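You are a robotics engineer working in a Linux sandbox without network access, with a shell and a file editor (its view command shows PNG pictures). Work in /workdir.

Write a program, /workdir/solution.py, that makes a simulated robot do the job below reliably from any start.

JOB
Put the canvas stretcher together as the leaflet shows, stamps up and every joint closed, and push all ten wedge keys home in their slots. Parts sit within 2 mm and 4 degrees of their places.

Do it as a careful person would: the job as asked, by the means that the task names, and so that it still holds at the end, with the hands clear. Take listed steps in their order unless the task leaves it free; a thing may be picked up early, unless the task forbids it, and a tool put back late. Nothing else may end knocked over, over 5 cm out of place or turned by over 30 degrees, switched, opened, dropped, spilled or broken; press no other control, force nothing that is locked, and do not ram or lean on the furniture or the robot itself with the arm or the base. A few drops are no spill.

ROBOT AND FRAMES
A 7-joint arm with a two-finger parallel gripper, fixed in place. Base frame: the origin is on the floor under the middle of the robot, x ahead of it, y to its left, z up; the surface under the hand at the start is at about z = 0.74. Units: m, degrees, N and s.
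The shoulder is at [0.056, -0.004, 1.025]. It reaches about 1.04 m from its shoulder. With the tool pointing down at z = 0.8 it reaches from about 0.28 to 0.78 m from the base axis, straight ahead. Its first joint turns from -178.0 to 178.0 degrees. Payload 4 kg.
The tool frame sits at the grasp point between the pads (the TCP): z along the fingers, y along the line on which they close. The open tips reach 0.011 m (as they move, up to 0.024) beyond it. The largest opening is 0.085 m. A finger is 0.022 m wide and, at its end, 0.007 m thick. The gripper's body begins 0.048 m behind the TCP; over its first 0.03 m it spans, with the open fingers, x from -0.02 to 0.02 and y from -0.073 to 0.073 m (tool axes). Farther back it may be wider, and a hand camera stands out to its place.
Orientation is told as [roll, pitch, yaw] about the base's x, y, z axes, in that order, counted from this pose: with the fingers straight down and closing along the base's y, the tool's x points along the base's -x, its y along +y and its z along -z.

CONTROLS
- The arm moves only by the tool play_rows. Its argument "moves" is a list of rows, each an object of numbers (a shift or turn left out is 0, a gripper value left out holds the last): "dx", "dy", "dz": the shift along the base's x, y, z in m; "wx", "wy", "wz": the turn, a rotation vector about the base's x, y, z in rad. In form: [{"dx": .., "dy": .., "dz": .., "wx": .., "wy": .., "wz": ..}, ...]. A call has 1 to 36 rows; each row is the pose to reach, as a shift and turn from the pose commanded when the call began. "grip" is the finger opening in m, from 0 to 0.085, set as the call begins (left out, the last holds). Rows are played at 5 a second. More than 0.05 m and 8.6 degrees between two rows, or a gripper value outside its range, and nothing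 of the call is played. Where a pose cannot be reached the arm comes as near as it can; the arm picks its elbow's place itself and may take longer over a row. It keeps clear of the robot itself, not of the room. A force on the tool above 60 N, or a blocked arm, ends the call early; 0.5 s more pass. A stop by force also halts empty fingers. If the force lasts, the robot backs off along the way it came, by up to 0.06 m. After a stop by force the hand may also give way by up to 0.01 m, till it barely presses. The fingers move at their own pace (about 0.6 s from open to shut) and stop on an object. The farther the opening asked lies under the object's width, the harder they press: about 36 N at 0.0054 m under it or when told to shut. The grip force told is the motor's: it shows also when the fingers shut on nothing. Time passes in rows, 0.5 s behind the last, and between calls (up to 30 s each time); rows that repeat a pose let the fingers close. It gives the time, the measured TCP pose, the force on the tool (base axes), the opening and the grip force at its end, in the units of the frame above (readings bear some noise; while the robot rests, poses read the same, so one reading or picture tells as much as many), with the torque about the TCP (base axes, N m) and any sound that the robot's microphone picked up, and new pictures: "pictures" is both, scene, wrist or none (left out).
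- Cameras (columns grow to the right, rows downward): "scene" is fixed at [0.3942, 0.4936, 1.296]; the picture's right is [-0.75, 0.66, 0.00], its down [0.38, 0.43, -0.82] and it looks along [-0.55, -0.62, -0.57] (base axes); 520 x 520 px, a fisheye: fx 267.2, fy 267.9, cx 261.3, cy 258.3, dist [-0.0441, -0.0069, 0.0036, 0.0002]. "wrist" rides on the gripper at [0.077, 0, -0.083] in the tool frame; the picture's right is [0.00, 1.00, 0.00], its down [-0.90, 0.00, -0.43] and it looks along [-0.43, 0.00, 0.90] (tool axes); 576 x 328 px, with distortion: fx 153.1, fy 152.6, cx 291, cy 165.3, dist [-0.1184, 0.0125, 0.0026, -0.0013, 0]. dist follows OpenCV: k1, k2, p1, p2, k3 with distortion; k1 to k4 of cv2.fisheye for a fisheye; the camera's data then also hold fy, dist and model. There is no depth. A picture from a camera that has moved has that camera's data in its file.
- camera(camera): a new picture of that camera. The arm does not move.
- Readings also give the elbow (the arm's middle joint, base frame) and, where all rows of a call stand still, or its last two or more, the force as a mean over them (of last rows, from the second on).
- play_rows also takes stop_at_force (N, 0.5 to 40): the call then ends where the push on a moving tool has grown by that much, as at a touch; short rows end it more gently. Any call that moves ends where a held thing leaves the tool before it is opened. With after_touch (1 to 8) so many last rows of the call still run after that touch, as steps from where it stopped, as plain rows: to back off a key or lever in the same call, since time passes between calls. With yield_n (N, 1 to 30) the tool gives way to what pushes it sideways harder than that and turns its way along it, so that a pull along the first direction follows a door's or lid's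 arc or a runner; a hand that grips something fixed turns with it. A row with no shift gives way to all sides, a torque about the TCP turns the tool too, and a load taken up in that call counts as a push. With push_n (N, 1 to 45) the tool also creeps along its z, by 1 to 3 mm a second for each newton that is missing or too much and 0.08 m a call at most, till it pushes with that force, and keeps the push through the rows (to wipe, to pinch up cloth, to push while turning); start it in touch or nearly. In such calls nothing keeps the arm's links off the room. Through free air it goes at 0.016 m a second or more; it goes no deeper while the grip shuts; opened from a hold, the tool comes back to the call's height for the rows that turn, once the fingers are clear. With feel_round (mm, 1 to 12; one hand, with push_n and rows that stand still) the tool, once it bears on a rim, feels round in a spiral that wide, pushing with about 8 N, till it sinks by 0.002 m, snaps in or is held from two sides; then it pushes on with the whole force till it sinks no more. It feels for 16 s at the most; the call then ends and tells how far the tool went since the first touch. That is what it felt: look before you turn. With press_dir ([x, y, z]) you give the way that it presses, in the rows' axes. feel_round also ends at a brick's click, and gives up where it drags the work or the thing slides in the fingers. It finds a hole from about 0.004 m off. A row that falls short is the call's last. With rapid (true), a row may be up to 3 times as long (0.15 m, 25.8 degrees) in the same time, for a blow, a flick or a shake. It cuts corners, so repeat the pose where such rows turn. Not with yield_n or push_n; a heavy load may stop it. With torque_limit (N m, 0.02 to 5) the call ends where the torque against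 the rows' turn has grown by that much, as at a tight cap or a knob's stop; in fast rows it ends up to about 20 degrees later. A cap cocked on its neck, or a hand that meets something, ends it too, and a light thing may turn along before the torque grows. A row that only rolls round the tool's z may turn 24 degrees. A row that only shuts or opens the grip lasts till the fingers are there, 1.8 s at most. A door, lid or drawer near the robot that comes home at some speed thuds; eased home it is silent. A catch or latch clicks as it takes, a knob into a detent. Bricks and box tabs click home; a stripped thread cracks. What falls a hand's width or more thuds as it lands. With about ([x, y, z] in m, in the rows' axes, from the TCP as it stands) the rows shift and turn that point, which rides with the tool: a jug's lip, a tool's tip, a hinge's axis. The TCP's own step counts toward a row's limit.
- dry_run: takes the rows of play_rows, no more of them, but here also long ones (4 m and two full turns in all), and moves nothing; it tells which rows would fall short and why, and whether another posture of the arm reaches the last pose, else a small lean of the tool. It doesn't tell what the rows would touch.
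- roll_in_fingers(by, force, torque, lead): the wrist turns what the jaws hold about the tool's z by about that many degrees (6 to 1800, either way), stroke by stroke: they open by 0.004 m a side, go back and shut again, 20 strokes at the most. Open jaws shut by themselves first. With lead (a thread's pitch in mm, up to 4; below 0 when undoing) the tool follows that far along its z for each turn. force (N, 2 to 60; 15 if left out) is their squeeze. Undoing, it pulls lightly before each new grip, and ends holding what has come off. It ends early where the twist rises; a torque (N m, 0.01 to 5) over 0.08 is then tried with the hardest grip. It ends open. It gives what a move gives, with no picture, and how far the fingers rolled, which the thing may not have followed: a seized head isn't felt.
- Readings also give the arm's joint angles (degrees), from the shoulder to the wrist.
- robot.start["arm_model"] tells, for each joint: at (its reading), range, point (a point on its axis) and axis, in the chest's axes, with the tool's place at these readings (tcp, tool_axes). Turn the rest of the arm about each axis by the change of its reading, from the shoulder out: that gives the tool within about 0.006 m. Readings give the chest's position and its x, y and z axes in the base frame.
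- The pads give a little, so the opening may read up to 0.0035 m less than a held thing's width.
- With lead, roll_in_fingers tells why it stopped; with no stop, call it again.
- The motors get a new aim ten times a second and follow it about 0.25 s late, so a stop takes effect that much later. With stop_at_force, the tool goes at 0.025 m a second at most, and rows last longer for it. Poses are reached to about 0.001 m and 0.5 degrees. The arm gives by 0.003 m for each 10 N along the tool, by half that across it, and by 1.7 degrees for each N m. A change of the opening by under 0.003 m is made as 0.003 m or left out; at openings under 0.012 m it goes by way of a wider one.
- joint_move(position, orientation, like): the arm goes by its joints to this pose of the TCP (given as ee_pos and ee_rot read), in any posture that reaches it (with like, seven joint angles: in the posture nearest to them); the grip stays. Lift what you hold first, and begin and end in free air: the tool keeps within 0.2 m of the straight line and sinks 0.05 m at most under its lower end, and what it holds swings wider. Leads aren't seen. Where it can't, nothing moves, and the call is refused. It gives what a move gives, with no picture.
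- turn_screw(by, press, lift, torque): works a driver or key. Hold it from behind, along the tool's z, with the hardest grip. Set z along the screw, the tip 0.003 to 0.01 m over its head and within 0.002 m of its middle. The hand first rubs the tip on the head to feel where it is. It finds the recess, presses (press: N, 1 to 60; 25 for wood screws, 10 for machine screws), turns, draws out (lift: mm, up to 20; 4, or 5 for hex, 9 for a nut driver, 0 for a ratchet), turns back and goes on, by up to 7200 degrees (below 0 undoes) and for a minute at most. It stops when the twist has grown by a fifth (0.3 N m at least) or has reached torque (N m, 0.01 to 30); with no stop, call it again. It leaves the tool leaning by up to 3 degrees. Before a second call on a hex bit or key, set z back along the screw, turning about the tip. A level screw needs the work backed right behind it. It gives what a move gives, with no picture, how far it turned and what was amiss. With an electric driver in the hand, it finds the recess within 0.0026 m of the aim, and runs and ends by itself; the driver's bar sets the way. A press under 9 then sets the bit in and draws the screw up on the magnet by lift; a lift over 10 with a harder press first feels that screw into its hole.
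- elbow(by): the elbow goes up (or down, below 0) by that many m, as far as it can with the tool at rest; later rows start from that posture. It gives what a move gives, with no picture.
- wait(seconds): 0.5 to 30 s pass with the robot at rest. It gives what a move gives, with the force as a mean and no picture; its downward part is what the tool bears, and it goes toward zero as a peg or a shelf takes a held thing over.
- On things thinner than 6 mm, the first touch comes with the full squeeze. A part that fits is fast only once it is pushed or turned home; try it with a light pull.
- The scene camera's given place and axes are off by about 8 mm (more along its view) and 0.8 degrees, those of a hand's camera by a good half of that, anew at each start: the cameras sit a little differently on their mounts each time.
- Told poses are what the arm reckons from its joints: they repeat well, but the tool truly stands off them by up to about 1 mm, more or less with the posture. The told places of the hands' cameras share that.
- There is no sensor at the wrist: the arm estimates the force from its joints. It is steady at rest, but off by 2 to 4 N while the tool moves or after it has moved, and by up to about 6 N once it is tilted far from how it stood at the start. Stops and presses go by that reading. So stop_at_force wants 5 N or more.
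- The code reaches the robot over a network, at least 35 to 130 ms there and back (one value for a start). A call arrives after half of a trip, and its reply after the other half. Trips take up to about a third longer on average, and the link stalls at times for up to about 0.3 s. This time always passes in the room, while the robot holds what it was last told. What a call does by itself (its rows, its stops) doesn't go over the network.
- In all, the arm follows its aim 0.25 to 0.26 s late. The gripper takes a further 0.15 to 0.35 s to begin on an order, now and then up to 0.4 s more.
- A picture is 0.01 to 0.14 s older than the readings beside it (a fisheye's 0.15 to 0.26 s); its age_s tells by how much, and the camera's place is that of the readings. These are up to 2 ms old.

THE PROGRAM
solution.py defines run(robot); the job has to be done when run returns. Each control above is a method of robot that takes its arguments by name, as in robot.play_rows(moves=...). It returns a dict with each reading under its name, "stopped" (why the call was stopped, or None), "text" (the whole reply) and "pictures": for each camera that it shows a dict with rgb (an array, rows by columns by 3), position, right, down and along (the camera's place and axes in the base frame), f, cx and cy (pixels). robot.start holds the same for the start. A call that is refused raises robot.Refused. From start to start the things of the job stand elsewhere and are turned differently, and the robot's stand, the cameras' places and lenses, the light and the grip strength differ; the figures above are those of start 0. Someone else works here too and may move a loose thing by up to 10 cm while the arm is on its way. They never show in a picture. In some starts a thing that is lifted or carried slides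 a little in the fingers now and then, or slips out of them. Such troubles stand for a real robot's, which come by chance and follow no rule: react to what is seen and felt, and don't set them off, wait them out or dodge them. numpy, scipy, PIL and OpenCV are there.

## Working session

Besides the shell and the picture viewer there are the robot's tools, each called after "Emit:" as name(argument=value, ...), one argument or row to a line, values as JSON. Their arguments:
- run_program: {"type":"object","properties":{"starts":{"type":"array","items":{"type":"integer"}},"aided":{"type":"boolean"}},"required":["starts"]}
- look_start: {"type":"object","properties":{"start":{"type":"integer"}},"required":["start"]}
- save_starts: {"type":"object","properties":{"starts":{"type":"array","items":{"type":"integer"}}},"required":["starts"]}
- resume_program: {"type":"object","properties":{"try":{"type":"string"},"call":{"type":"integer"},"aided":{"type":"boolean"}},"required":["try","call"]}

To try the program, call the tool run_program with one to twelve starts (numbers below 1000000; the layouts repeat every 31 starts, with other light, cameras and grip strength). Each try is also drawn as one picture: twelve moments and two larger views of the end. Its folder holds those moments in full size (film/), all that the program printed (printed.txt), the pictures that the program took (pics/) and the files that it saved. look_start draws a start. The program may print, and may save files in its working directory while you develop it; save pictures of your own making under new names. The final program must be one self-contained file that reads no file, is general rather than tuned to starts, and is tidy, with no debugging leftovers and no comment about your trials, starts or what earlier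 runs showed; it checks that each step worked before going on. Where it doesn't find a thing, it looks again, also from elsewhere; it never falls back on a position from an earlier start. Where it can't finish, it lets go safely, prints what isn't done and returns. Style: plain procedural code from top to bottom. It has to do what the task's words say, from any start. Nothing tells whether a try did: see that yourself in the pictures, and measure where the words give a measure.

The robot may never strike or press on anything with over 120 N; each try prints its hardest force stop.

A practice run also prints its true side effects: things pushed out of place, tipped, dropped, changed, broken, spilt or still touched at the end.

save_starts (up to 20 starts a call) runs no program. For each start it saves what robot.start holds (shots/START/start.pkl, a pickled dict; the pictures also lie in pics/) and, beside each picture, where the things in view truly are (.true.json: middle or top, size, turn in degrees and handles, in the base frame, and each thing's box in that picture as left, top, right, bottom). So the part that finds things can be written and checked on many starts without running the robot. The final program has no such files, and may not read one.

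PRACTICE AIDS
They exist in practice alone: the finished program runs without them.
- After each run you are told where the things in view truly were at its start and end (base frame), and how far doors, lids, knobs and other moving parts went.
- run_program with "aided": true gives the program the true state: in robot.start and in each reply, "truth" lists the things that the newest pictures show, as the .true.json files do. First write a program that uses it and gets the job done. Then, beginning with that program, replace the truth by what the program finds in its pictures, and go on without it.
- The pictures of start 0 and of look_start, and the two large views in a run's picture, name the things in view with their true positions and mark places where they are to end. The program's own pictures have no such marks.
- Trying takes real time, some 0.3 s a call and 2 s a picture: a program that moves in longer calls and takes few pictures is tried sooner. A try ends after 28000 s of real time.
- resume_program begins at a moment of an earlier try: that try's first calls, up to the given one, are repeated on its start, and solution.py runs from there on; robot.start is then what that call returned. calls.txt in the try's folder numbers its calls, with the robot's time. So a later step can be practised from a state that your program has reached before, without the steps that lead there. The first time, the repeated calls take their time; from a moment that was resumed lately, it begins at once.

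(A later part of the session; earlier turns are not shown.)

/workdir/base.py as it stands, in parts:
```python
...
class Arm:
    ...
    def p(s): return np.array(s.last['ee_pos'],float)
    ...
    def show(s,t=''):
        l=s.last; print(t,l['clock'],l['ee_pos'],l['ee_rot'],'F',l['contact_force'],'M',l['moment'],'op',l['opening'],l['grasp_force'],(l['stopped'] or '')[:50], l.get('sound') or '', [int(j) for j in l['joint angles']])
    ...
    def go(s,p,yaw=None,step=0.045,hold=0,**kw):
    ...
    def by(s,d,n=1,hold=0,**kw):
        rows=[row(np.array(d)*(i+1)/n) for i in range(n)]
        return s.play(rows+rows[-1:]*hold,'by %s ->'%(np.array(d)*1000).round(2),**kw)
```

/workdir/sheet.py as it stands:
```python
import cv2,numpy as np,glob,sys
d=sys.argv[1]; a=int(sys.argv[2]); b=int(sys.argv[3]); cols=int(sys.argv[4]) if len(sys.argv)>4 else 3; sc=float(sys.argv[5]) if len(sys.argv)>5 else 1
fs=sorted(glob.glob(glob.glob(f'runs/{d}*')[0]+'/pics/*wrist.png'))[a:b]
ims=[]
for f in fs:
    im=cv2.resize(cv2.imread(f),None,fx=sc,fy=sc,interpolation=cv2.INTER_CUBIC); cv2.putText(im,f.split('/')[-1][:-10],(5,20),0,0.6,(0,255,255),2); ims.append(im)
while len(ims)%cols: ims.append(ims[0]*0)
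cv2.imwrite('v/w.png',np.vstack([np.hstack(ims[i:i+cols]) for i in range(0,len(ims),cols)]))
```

Emit:
resume_program(
  try="006_start1",
  call=97,
  aided=true,
)

```text
start 1: the program ran to its end; ended at 151 s after 25 calls; force stops 0; side effects: none; picture: runs/009_start1/film.png
truly, at the start (base frame, m): short stretcher bar middle [0.407, 0.026, 0.75], turned 18.0 degrees; short stretcher bar middle [0.449, -0.415, 0.75], turned 6.0 degrees; crossbar middle [0.38, 0.249, 0.75], turned -98.0 degrees; long stretcher bar middle [0.469, -0.324, 0.75], turned 172.0 degrees; wedge key middle [0.413, 0.407, 0.751], turned 180.0 degrees; wedge key middle [0.396, -0.511, 0.751], turned -20.0 degrees; wedge key middle [0.465, 0.407, 0.751], turned 180.0 degrees; wedge key middle [0.445, -0.528, 0.751], turned -20.0 degrees; wedge key middle [0.517, 0.407, 0.751], turned 180.0 degrees; wedge key middle [0.494, -0.546, 0.751], turned -20.0 degrees; wedge key middle [0.569, 0.407, 0.751], turned 180.0 degrees; wedge key middle [0.543, -0.564, 0.751], turned -20.0 degrees; wedge key middle [0.621, 0.407, 0.751], turned 180.0 degrees; wedge key middle [0.591, -0.581, 0.751], turned -20.0 degrees; long stretcher bar middle [0.57, -0.07, 0.75], turned -90.0 degrees; leaflet middle [0.81, 0.028, 0.873], turned -89.0 degrees
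truly, at the end (base frame, m): short stretcher bar middle [0.47, 0.085, 0.75], turned 0.0 degrees; short stretcher bar middle [0.47, -0.226, 0.75], turned -180.0 degrees; crossbar middle [0.47, -0.07, 0.75], turned 0.0 degrees; long stretcher bar middle [0.365, -0.07, 0.75], turned 90.0 degrees; wedge key middle [0.413, 0.407, 0.751], turned 180.0 degrees; wedge key middle [0.396, -0.511, 0.751], turned -20.0 degrees; wedge key middle [0.445, -0.528, 0.751], turned -20.0 degrees; wedge key middle [0.494, -0.546, 0.751], turned -20.0 degrees; wedge key middle [0.543, -0.564, 0.751], turned -20.0 degrees; wedge key middle [0.621, 0.407, 0.751], turned 180.0 degrees; wedge key middle [0.591, -0.581, 0.751], turned -20.0 degrees; long stretcher bar middle [0.57, -0.071, 0.75], turned -90.0 degrees
134.9 [0.3534, -0.1142, 0.7656] [0.2, 0.0, 90.2] F [-1.4, -1.2, -0.3] M [0.16, 0.19, 0.02] op 0.0401 24.9   [-12, 33, 12, 131, -22, 17, -45]
by [-4.  0.  0.] -> 135.7 [0.3497, -0.1151, 0.7659] [0.1, 0.0, 89.9] F [0.2, -1.4, -0.1] M [0.1, 0.07, -0.08] op 0.0401 25.2   [-12, 33, 12, 132, -22, 16, -45]
by [0.  1.2 0. ] -> 136.4 [0.3495, -0.114, 0.7659] [0.1, 0.0, 89.9] F [0.1, -1.4, 0.0] M [0.12, 0.09, -0.06] op 0.0401 25.8   [-12, 33, 12, 132, -22, 16, -45]
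by [8. 0. 0.] -> 138.0 [0.3573, -0.1136, 0.7656] [0.2, 0.0, 90.0] F [-0.4, -0.9, 0.9] M [0.18, 0.13, 0.02] op 0.0401 25.6   [-11, 33, 12, 130, -22, 17, -46]
by [3. 0. 0.] -> 138.9 [0.3606, -0.1139, 0.7655] [0.2, 0.0, 90.0] F [-0.3, -0.7, 0.9] M [0.14, 0.25, -0.02] op 0.0401 25.9   [-11, 33, 12, 130, -22, 18, -46]
by [3. 0. 0.] -> 139.9 [0.3633, -0.1133, 0.7657] [0.2, 0.0, 90.0] F [-0.2, -1.3, 2.0] M [0.33, 0.34, 0.05] op 0.0401 25.6   [-11, 33, 13, 129, -22, 18, -46]
by [3. 0. 0.] -> 140.8 [0.3668, -0.1137, 0.7655] [0.2, 0.0, 90.0] F [-0.1, -0.6, 1.0] M [0.06, 0.28, 0.07] op 0.0401 25.6   [-10, 33, 13, 129, -22, 19, -46]
by [3. 0. 0.] -> 141.8 [0.3693, -0.1133, 0.7654] [0.2, 0.0, 90.0] F [-0.1, -1.2, 1.4] M [0.13, 0.24, 0.1] op 0.0401 25.8   [-10, 34, 13, 128, -22, 19, -47]
by [3. 0. 0.] -> 142.7 [0.3706, -0.1139, 0.7655] [0.3, 0.0, 90.0] F [-2.8, -1.4, 2.2] M [0.41, 0.2, 0.23] op 0.0401 25.9   [-10, 34, 13, 128, -22, 19, -47]
by [3. 0. 0.] -> 143.7 [0.3707, -0.1138, 0.7656] [0.6, 0.0, 90.0] F [-8.0, -1.5, 3.6] M [0.22, 0.16, 0.26] op 0.0401 25.6   [-9, 34, 13, 128, -22, 20, -47]
by [3. 0. 0.] -> 144.6 [0.3708, -0.1138, 0.7656] [0.7, 0.0, 90.0] F [-11.2, -2.7, 4.6] M [0.14, 0.18, 0.29] op 0.0401 25.1   [-9, 34, 14, 127, -22, 20, -47]
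by [3. 0. 0.] -> 145.6 [0.3709, -0.1138, 0.7655] [1.0, -0.1, 89.9] F [-15.9, -2.8, 5.9] M [0.11, 0.23, 0.28] op 0.0401 25.8   [-9, 34, 14, 127, -22, 21, -48]
by [-8.  0.  0.] -> 146.5 [0.3708, -0.1136, 0.7653] [0.7, -0.1, 89.9] F [-4.9, -0.4, 2.4] M [0.07, 0.2, 0.03] op 0.0401 25.3   [-9, 34, 13, 128, -22, 20, -47]
by [-8.  0.  0.] -> 147.7 [0.3655, -0.1132, 0.7656] [0.2, 0.0, 90.0] F [0.6, -0.6, 0.4] M [0.02, 0.25, 0.09] op 0.0401 25.6   [-10, 33, 13, 129, -22, 19, -46]
by [0 0 0] -> 149.6 [0.3655, -0.1132, 0.7656] [0.2, 0.0, 90.0] F [0.7, -0.9, 0.3] M [0.22, 0.23, 0.11] op 0.0524 0.0   [-10, 33, 13, 129, -22, 19, -46]
by [ 0.  0. 60.] -> 150.7 [0.3649, -0.1139, 0.8258] [0.2, 0.1, 90.0] F [0.7, 0.4, -0.6] M [0.22, 0.01, -0.14] op 0.0524 0.1   [-6, 24, 18, 127, -15, 30, -53]
```

```bash
cd /workdir; cut -c1-110 runs/009*/printed.txt | grep -v '^go' ; tail -1 runs/009*/calls.txt | cut -c1-100
```

```text
 122.7 [0.3223, -0.0698, 0.7634] [-0.1, -0.6, 179.9] F [-7.7, -0.1, 1.4] M [-0.06, 0.23, -0.09] op 0.0609 0.2 
by [-20.   0.   0.] -> 123.6 [0.3078, -0.0711, 0.7633] [0.0, 0.0, 179.9] F [1.1, 0.7, -0.6] M [0.11, 0.24, -0.
by [ 0.  0. 60.] -> 124.6 [0.3079, -0.0713, 0.8235] [0.1, 0.1, 179.9] F [-0.5, 0.5, -1.0] M [-0.04, 0.01, -0.1
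by [0 0 0] -> 131.1 [0.3532, -0.1153, 0.7656] [0.0, 0.0, 90.2] F [0.0, -0.6, -0.2] M [0.3, -0.03, -0.12] op 0.
by [-4.  0.  0.] -> 131.8 [0.3489, -0.115, 0.7657] [0.0, 0.0, 90.2] F [-0.4, -0.3, -0.4] M [0.1, 0.05, -0.19] 
by [0.  0.4 0. ] -> 132.6 [0.3494, -0.1152, 0.7657] [0.0, 0.0, 90.2] F [-0.1, -0.7, -0.3] M [0.12, 0.05, -0.16
by [8. 0. 0.] -> 134.2 [0.3539, -0.1143, 0.7657] [0.6, -0.1, 90.6] F [-6.8, -1.9, 1.9] M [0.19, 0.14, 0.28] op
by [-4.  0.  0.] -> 134.9 [0.3534, -0.1142, 0.7656] [0.2, 0.0, 90.2] F [-1.4, -1.2, -0.3] M [0.16, 0.19, 0.02]
by [-4.  0.  0.] -> 135.7 [0.3497, -0.1151, 0.7659] [0.1, 0.0, 89.9] F [0.2, -1.4, -0.1] M [0.1, 0.07, -0.08] 
by [0.  1.2 0. ] -> 136.4 [0.3495, -0.114, 0.7659] [0.1, 0.0, 89.9] F [0.1, -1.4, 0.0] M [0.12, 0.09, -0.06] o
by [8. 0. 0.] -> 138.0 [0.3573, -0.1136, 0.7656] [0.2, 0.0, 90.0] F [-0.4, -0.9, 0.9] M [0.18, 0.13, 0.02] op 
by [3. 0. 0.] -> 138.9 [0.3606, -0.1139, 0.7655] [0.2, 0.0, 90.0] F [-0.3, -0.7, 0.9] M [0.14, 0.25, -0.02] op
by [3. 0. 0.] -> 139.9 [0.3633, -0.1133, 0.7657] [0.2, 0.0, 90.0] F [-0.2, -1.3, 2.0] M [0.33, 0.34, 0.05] op 
by [3. 0. 0.] -> 140.8 [0.3668, -0.1137, 0.7655] [0.2, 0.0, 90.0] F [-0.1, -0.6, 1.0] M [0.06, 0.28, 0.07] op 
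by [3. 0. 0.] -> 141.8 [0.3693, -0.1133, 0.7654] [0.2, 0.0, 90.0] F [-0.1, -1.2, 1.4] M [0.13, 0.24, 0.1] op 0
by [3. 0. 0.] -> 142.7 [0.3706, -0.1139, 0.7655] [0.3, 0.0, 90.0] F [-2.8, -1.4, 2.2] M [0.41, 0.2, 0.23] op 0
by [3. 0. 0.] -> 143.7 [0.3707, -0.1138, 0.7656] [0.6, 0.0, 90.0] F [-8.0, -1.5, 3.6] M [0.22, 0.16, 0.26] op 
by [3. 0. 0.] -> 144.6 [0.3708, -0.1138, 0.7656] [0.7, 0.0, 90.0] F [-11.2, -2.7, 4.6] M [0.14, 0.18, 0.29] op
by [3. 0. 0.] -> 145.6 [0.3709, -0.1138, 0.7655] [1.0, -0.1, 89.9] F [-15.9, -2.8, 5.9] M [0.11, 0.23, 0.28] o
by [-8.  0.  0.] -> 146.5 [0.3708, -0.1136, 0.7653] [0.7, -0.1, 89.9] F [-4.9, -0.4, 2.4] M [0.07, 0.2, 0.03] 
by [-8.  0.  0.] -> 147.7 [0.3655, -0.1132, 0.7656] [0.2, 0.0, 90.0] F [0.6, -0.6, 0.4] M [0.02, 0.25, 0.09] o
by [0 0 0] -> 149.6 [0.3655, -0.1132, 0.7656] [0.2, 0.0, 90.0] F [0.7, -0.9, 0.3] M [0.22, 0.23, 0.11] op 0.05
by [ 0.  0. 60.] -> 150.7 [0.3649, -0.1139, 0.8258] [0.2, 0.1, 90.0] F [0.7, 0.4, -0.6] M [0.22, 0.01, -0.14] 
122 150.7 s play_rows
```

```bash
cd /workdir; grep "146.5" runs/009*/calls.txt; cat base.py > solution.py; cat >> solution.py <<'EOF'
def run(robot):
    a=Arm(robot); a.show()
    a.by([-0.003,0,0]); a.by([0,0,0],hold=3,grip=0.052); a.by([0,0,0.06],2,pictures='wrist')
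    def setz(z):
        for k in range(6):
            e=z-a.p[2]
            if abs(e)<0.00025: break
            a.by([0,0,e])
    def pick(x):
        a.go([x,0.422,0.82],90,grip=0.032)
        a.go([x,0.422,0.777],90); a.go([x,0.422,0.777],90)
        a.by([0,0,-0.012],2,stop_at_force=5); z0=a.p[2]; a.by([0,0,0.001]);
        a.by([0,0,0],hold=4,grip=0.0); h=a.p[2]-z0; a.by([0,0,0.04],2,pictures='wrist')
    pick(0.413)
    a.go([0.505,-0.1775,0.81],180); a.go([0.505,-0.1775,0.77],180)
    a.by([0,0,-0.012],2,stop_at_force=5,pictures='wrist'); z0=a.p[2]
    a.by([0,0,0.0043]); setz(z0+0.0043)
    for k in range(20):
        a.by([0.002,0,0],pictures='wrist' if k in (1,8) else 'none')
        if a.last['contact_force'][0]<-12: break
    print(a.last['text'])
    a.by([-0.008,0,0],2,hold=1,pictures='wrist');a.by([-0.004,0,0],2,hold=1);a.by([-0.004,0,0],2,hold=1,pictures='wrist')
    a.by([0,0,0],hold=3,grip=0.03); a.by([0,0,0.06],2,pictures='wrist')
EOF
```

```text
119 146.5 s play_rows
```

Emit:
resume_program(
  try="009_start1",
  call=119,
  aided=true,
)

```text
start 1: the program ran to its end; ended at 188 s after 38 calls; force stops 0; side effects: none; picture: runs/010_start1/film.png
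truly, at the start (base frame, m): short stretcher bar middle [0.407, 0.026, 0.75], turned 18.0 degrees; short stretcher bar middle [0.449, -0.415, 0.75], turned 6.0 degrees; crossbar middle [0.38, 0.249, 0.75], turned -98.0 degrees; long stretcher bar middle [0.469, -0.324, 0.75], turned 172.0 degrees; wedge key middle [0.413, 0.407, 0.751], turned 180.0 degrees; wedge key middle [0.396, -0.511, 0.751], turned -20.0 degrees; wedge key middle [0.465, 0.407, 0.751], turned 180.0 degrees; wedge key middle [0.445, -0.528, 0.751], turned -20.0 degrees; wedge key middle [0.517, 0.407, 0.751], turned 180.0 degrees; wedge key middle [0.494, -0.546, 0.751], turned -20.0 degrees; wedge key middle [0.569, 0.407, 0.751], turned 180.0 degrees; wedge key middle [0.543, -0.564, 0.751], turned -20.0 degrees; wedge key middle [0.621, 0.407, 0.751], turned 180.0 degrees; wedge key middle [0.591, -0.581, 0.751], turned -20.0 degrees; long stretcher bar middle [0.57, -0.07, 0.75], turned -90.0 degrees; leaflet middle [0.81, 0.028, 0.873], turned -89.0 degrees
truly, at the end (base frame, m): short stretcher bar middle [0.47, 0.085, 0.75], turned 0.0 degrees; short stretcher bar middle [0.47, -0.227, 0.75], turned -180.0 degrees; crossbar middle [0.47, -0.071, 0.75], turned 0.0 degrees; long stretcher bar middle [0.371, -0.07, 0.75], turned 90.0 degrees; wedge key middle [0.54, -0.178, 0.745], turned -90.0 degrees; wedge key middle [0.396, -0.511, 0.751], turned -20.0 degrees; wedge key middle [0.465, 0.407, 0.751], turned 180.0 degrees; wedge key middle [0.445, -0.528, 0.751], turned -20.0 degrees; wedge key middle [0.517, 0.407, 0.751], turned 180.0 degrees; wedge key middle [0.494, -0.546, 0.751], turned -20.0 degrees; wedge key middle [0.569, 0.407, 0.751], turned 180.0 degrees; wedge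 key middle [0.543, -0.564, 0.751], turned -20.0 degrees; wedge key middle [0.621, 0.407, 0.751], turned 180.0 degrees; wedge key middle [0.591, -0.581, 0.751], turned -20.0 degrees; long stretcher bar middle [0.57, -0.071, 0.75], turned -90.0 degrees; leaflet middle [0.81, 0.028, 0.873], turned -89.0 degrees
.03] op 0.0221 26.1   [-24, 45, -6, 95, 7, 39, 14]
by [2. 0. 0.] -> 176.7 [0.5285, -0.1772, 0.7668] [0.1, 0.0, -179.6] F [-0.8, 0.1, 0.8] M [0.2, 0.0, 0.05] op 0.0221 25.4   [-24, 46, -6, 94, 7, 39, 14]
by [2. 0. 0.] -> 177.4 [0.5311, -0.1768, 0.7668] [0.1, 0.0, -179.6] F [-0.8, 0.0, 0.5] M [0.19, -0.13, -0.1] op 0.0221 26.3   [-24, 46, -6, 94, 7, 39, 14]
by [2. 0. 0.] -> 178.2 [0.5322, -0.177, 0.7667] [0.1, 0.0, -179.7] F [-1.1, -0.5, 0.6] M [0.14, -0.02, -0.09] op 0.0221 25.7   [-24, 46, -6, 94, 7, 40, 14]
by [2. 0. 0.] -> 178.9 [0.5323, -0.1772, 0.7661] [0.0, -0.4, -179.6] F [-5.3, 0.1, 1.4] M [0.25, 0.04, -0.02] op 0.0221 25.8   [-24, 46, -6, 93, 7, 40, 14]
by [2. 0. 0.] -> 179.7 [0.5323, -0.1772, 0.7661] [0.0, -0.6, -179.6] F [-6.8, 0.1, 1.8] M [0.26, 0.07, 0.0] op 0.0221 26.1   [-24, 46, -6, 93, 7, 41, 14]
by [2. 0. 0.] -> 180.4 [0.5324, -0.1772, 0.766] [0.0, -0.8, -179.7] F [-9.2, -0.2, 2.9] M [0.27, 0.12, -0.01] op 0.0221 25.9   [-24, 46, -6, 92, 7, 41, 14]
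by [2. 0. 0.] -> 181.2 [0.5326, -0.1773, 0.7658] [0.0, -1.2, -179.7] F [-11.8, -0.2, 3.7] M [0.2, 0.19, -0.03] op 0.0221 25.9   [-24, 47, -6, 92, 7, 42, 14]
by [2. 0. 0.] -> 182.2 [0.5341, -0.1779, 0.7654] [0.0, -1.3, -179.8] F [-12.8, -0.1, 4.2] M [0.16, 0.4, -0.1] op 0.0221 25.6   [-24, 47, -6, 92, 7, 42, 14]
clock: 182.2
ee_pos: [0.5341, -0.1779, 0.7654]
ee_rot: [0.0, -1.3, -179.8]
contact_force: [-12.8, -0.1, 4.2]
moment: [0.16, 0.4, -0.1]
opening: 0.0221
grasp_force: 25.6
joint angles: [-24.3, 47.3, -6.3, 92.0, 7.5, 42.4, 14.5]
elbow: [0.3389, -0.132, 1.3111]
joints allow a turn about the tool's z of: [240.0, -200.0]
chest position: [-0.0004, 0.0, 1.0246]
chest axes: [[1.0, 0.0, 0.0003], [0.0, 1.0, 0.0], [-0.0003, 0.0, 1.0]]
by [-8.  0.  0.] -> 183.3 [0.5337, -0.1772, 0.7668] [0.2, -0.1, -179.7] F [-2.7, -0.8, 0.4] M [0.14, 0.08, -0.11] op 0.0221 26.1   [-24, 46, -6, 93, 7, 40, 14]
by [-4.  0.  0.] -> 184.5 [0.531, -0.1773, 0.7667] [0.1, 0.0, -179.6] F [1.3, 0.3, 0.4] M [0.06, 0.16, 0.02] op 0.0221 25.3   [-24, 46, -6, 94, 7, 39, 14]
by [-4.  0.  0.] -> 185.6 [0.5267, -0.1771, 0.7673] [0.1, 0.0, -179.6] F [1.0, 0.1, 0.0] M [0.04, 0.17, -0.06] op 0.0221 25.4   [-24, 45, -6, 95, 7, 39, 14]
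by [0 0 0] -> 187.4 [0.5269, -0.1771, 0.7673] [0.1, 0.0, -179.6] F [1.0, 0.0, 0.6] M [0.02, 0.14, -0.04] op 0.0303 0.0   [-24, 45, -6, 95, 7, 39, 14]
by [ 0.  0. 60.] -> 188.3 [0.5263, -0.1779, 0.8272] [0.1, 0.0, -179.7] F [1.0, -0.7, -0.6] M [0.33, 0.21, -0.13] op 0.0303 0.0   [-25, 39, -7, 92, 6, 47, 15]
```

```bash
cd /workdir; cut -c1-110 runs/010*/printed.txt | grep  '^by' ; grep -i -E 'sound|click|heard' runs/010*/printed.txt; tail -1 runs/010*/calls.txt | cut -c1-100;  python3 sheet.py 010 -8 100 3
```

```text
by [-3.  0.  0.] -> 147.3 [0.3708, -0.1136, 0.7655] [0.3, -0.1, 89.9] F [-0.2, -1.1, 1.5] M [0.42, 0.28, 0.15]
by [0 0 0] -> 149.2 [0.3708, -0.1136, 0.7655] [0.3, -0.1, 89.9] F [0.5, -0.8, 0.9] M [0.26, 0.23, 0.16] op 0.0
by [ 0.  0. 60.] -> 150.3 [0.3702, -0.114, 0.8256] [0.2, -0.1, 89.9] F [0.4, -0.2, 0.4] M [0.18, 0.1, -0.06] o
by [  0.   0. -12.] -> 157.6 [0.4129, 0.422, 0.7705] [0.1, 0.1, 90.0] F [0.8, -0.3, 0.7] M [0.01, 0.21, 0.04] 
by [0. 0. 1.] -> 158.3 [0.4128, 0.422, 0.7716] [0.1, 0.1, 90.0] F [0.8, -0.1, -0.1] M [0.09, 0.18, 0.01] op 0.
by [0 0 0] -> 160.3 [0.4128, 0.422, 0.7716] [0.1, 0.1, 90.0] F [0.9, -0.1, 0.0] M [0.07, 0.17, 0.02] op 0.0221
by [ 0.  0. 40.] -> 161.2 [0.4134, 0.4218, 0.8117] [0.1, 0.0, 90.0] F [0.0, -0.1, -1.4] M [0.22, 0.4, -0.12] o
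by [  0.   0. -12.] -> 166.8 [0.5043, -0.1772, 0.7629] [0.1, 0.0, -179.6] F [0.2, 0.3, 0.2] M [0.05, 0.22, -0.
by [0.  0.  4.3] -> 167.7 [0.5048, -0.1771, 0.767] [0.1, 0.1, -179.6] F [-0.7, 0.6, 0.0] M [0.08, 0.15, -0.02]
by [2. 0. 0.] -> 168.4 [0.5069, -0.1765, 0.7671] [0.1, 0.0, -179.6] F [-0.6, 0.6, 0.2] M [0.03, 0.06, -0.01] o
by [2. 0. 0.] -> 169.2 [0.5086, -0.1771, 0.7664] [0.1, 0.0, -179.6] F [-1.0, 0.4, 0.6] M [0.0, -0.07, -0.12] o
by [2. 0. 0.] -> 169.9 [0.5108, -0.1767, 0.7666] [0.1, 0.0, -179.6] F [-1.0, 0.2, 0.8] M [0.07, -0.15, -0.11] 
by [2. 0. 0.] -> 170.7 [0.513, -0.1775, 0.7675] [0.1, 0.0, -179.6] F [-1.1, -0.3, 0.5] M [0.15, -0.15, -0.22] 
by [2. 0. 0.] -> 171.4 [0.5151, -0.1769, 0.7673] [0.1, 0.0, -179.6] F [-0.9, -0.2, 0.7] M [0.25, -0.02, -0.14]
by [2. 0. 0.] -> 172.2 [0.517, -0.1775, 0.7673] [0.1, 0.0, -179.6] F [-1.0, -0.3, 0.9] M [0.23, -0.02, -0.08] 
by [2. 0. 0.] -> 172.9 [0.519, -0.177, 0.767] [0.1, 0.0, -179.6] F [-0.5, -0.1, 0.8] M [0.14, 0.07, -0.08] op 
by [2. 0. 0.] -> 173.7 [0.5209, -0.1766, 0.7669] [0.1, 0.0, -179.6] F [-0.6, -0.4, 0.4] M [0.2, 0.02, -0.02] o
by [2. 0. 0.] -> 174.4 [0.5232, -0.1774, 0.7669] [0.1, 0.1, -179.6] F [-0.3, -0.2, 0.9] M [0.28, 0.04, -0.01] 
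by [2. 0. 0.] -> 175.2 [0.5245, -0.177, 0.767] [0.1, 0.0, -179.6] F [-0.4, -0.1, 0.8] M [0.19, 0.03, -0.06] op
by [2. 0. 0.] -> 175.9 [0.5265, -0.1768, 0.767] [0.1, 0.0, -179.6] F [-0.5, 0.0, 0.6] M [0.16, 0.03, 0.03] op 
by [2. 0. 0.] -> 176.7 [0.5285, -0.1772, 0.7668] [0.1, 0.0, -179.6] F [-0.8, 0.1, 0.8] M [0.2, 0.0, 0.05] op 0
by [2. 0. 0.] -> 177.4 [0.5311, -0.1768, 0.7668] [0.1, 0.0, -179.6] F [-0.8, 0.0, 0.5] M [0.19, -0.13, -0.1] o
by [2. 0. 0.] -> 178.2 [0.5322, -0.177, 0.7667] [0.1, 0.0, -179.7] F [-1.1, -0.5, 0.6] M [0.14, -0.02, -0.09] 
by [2. 0. 0.] -> 178.9 [0.5323, -0.1772, 0.7661] [0.0, -0.4, -179.6] F [-5.3, 0.1, 1.4] M [0.25, 0.04, -0.02] 
by [2. 0. 0.] -> 179.7 [0.5323, -0.1772, 0.7661] [0.0, -0.6, -179.6] F [-6.8, 0.1, 1.8] M [0.26, 0.07, 0.0] op
by [2. 0. 0.] -> 180.4 [0.5324, -0.1772, 0.766] [0.0, -0.8, -179.7] F [-9.2, -0.2, 2.9] M [0.27, 0.12, -0.01] 
by [2. 0. 0.] -> 181.2 [0.5326, -0.1773, 0.7658] [0.0, -1.2, -179.7] F [-11.8, -0.2, 3.7] M [0.2, 0.19, -0.03]
by [2. 0. 0.] -> 182.2 [0.5341, -0.1779, 0.7654] [0.0, -1.3, -179.8] F [-12.8, -0.1, 4.2] M [0.16, 0.4, -0.1] 
by [-8.  0.  0.] -> 183.3 [0.5337, -0.1772, 0.7668] [0.2, -0.1, -179.7] F [-2.7, -0.8, 0.4] M [0.14, 0.08, -0.
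by [-4.  0.  0.] -> 184.5 [0.531, -0.1773, 0.7667] [0.1, 0.0, -179.6] F [1.3, 0.3, 0.4] M [0.06, 0.16, 0.02] o
by [-4.  0.  0.] -> 185.6 [0.5267, -0.1771, 0.7673] [0.1, 0.0, -179.6] F [1.0, 0.1, 0.0] M [0.04, 0.17, -0.06]
by [0 0 0] -> 187.4 [0.5269, -0.1771, 0.7673] [0.1, 0.0, -179.6] F [1.0, 0.0, 0.6] M [0.02, 0.14, -0.04] op 0.
by [ 0.  0. 60.] -> 188.3 [0.5263, -0.1779, 0.8272] [0.1, 0.0, -179.7] F [1.0, -0.7, -0.6] M [0.33, 0.21, -0.1
157 188.3 s play_rows
```

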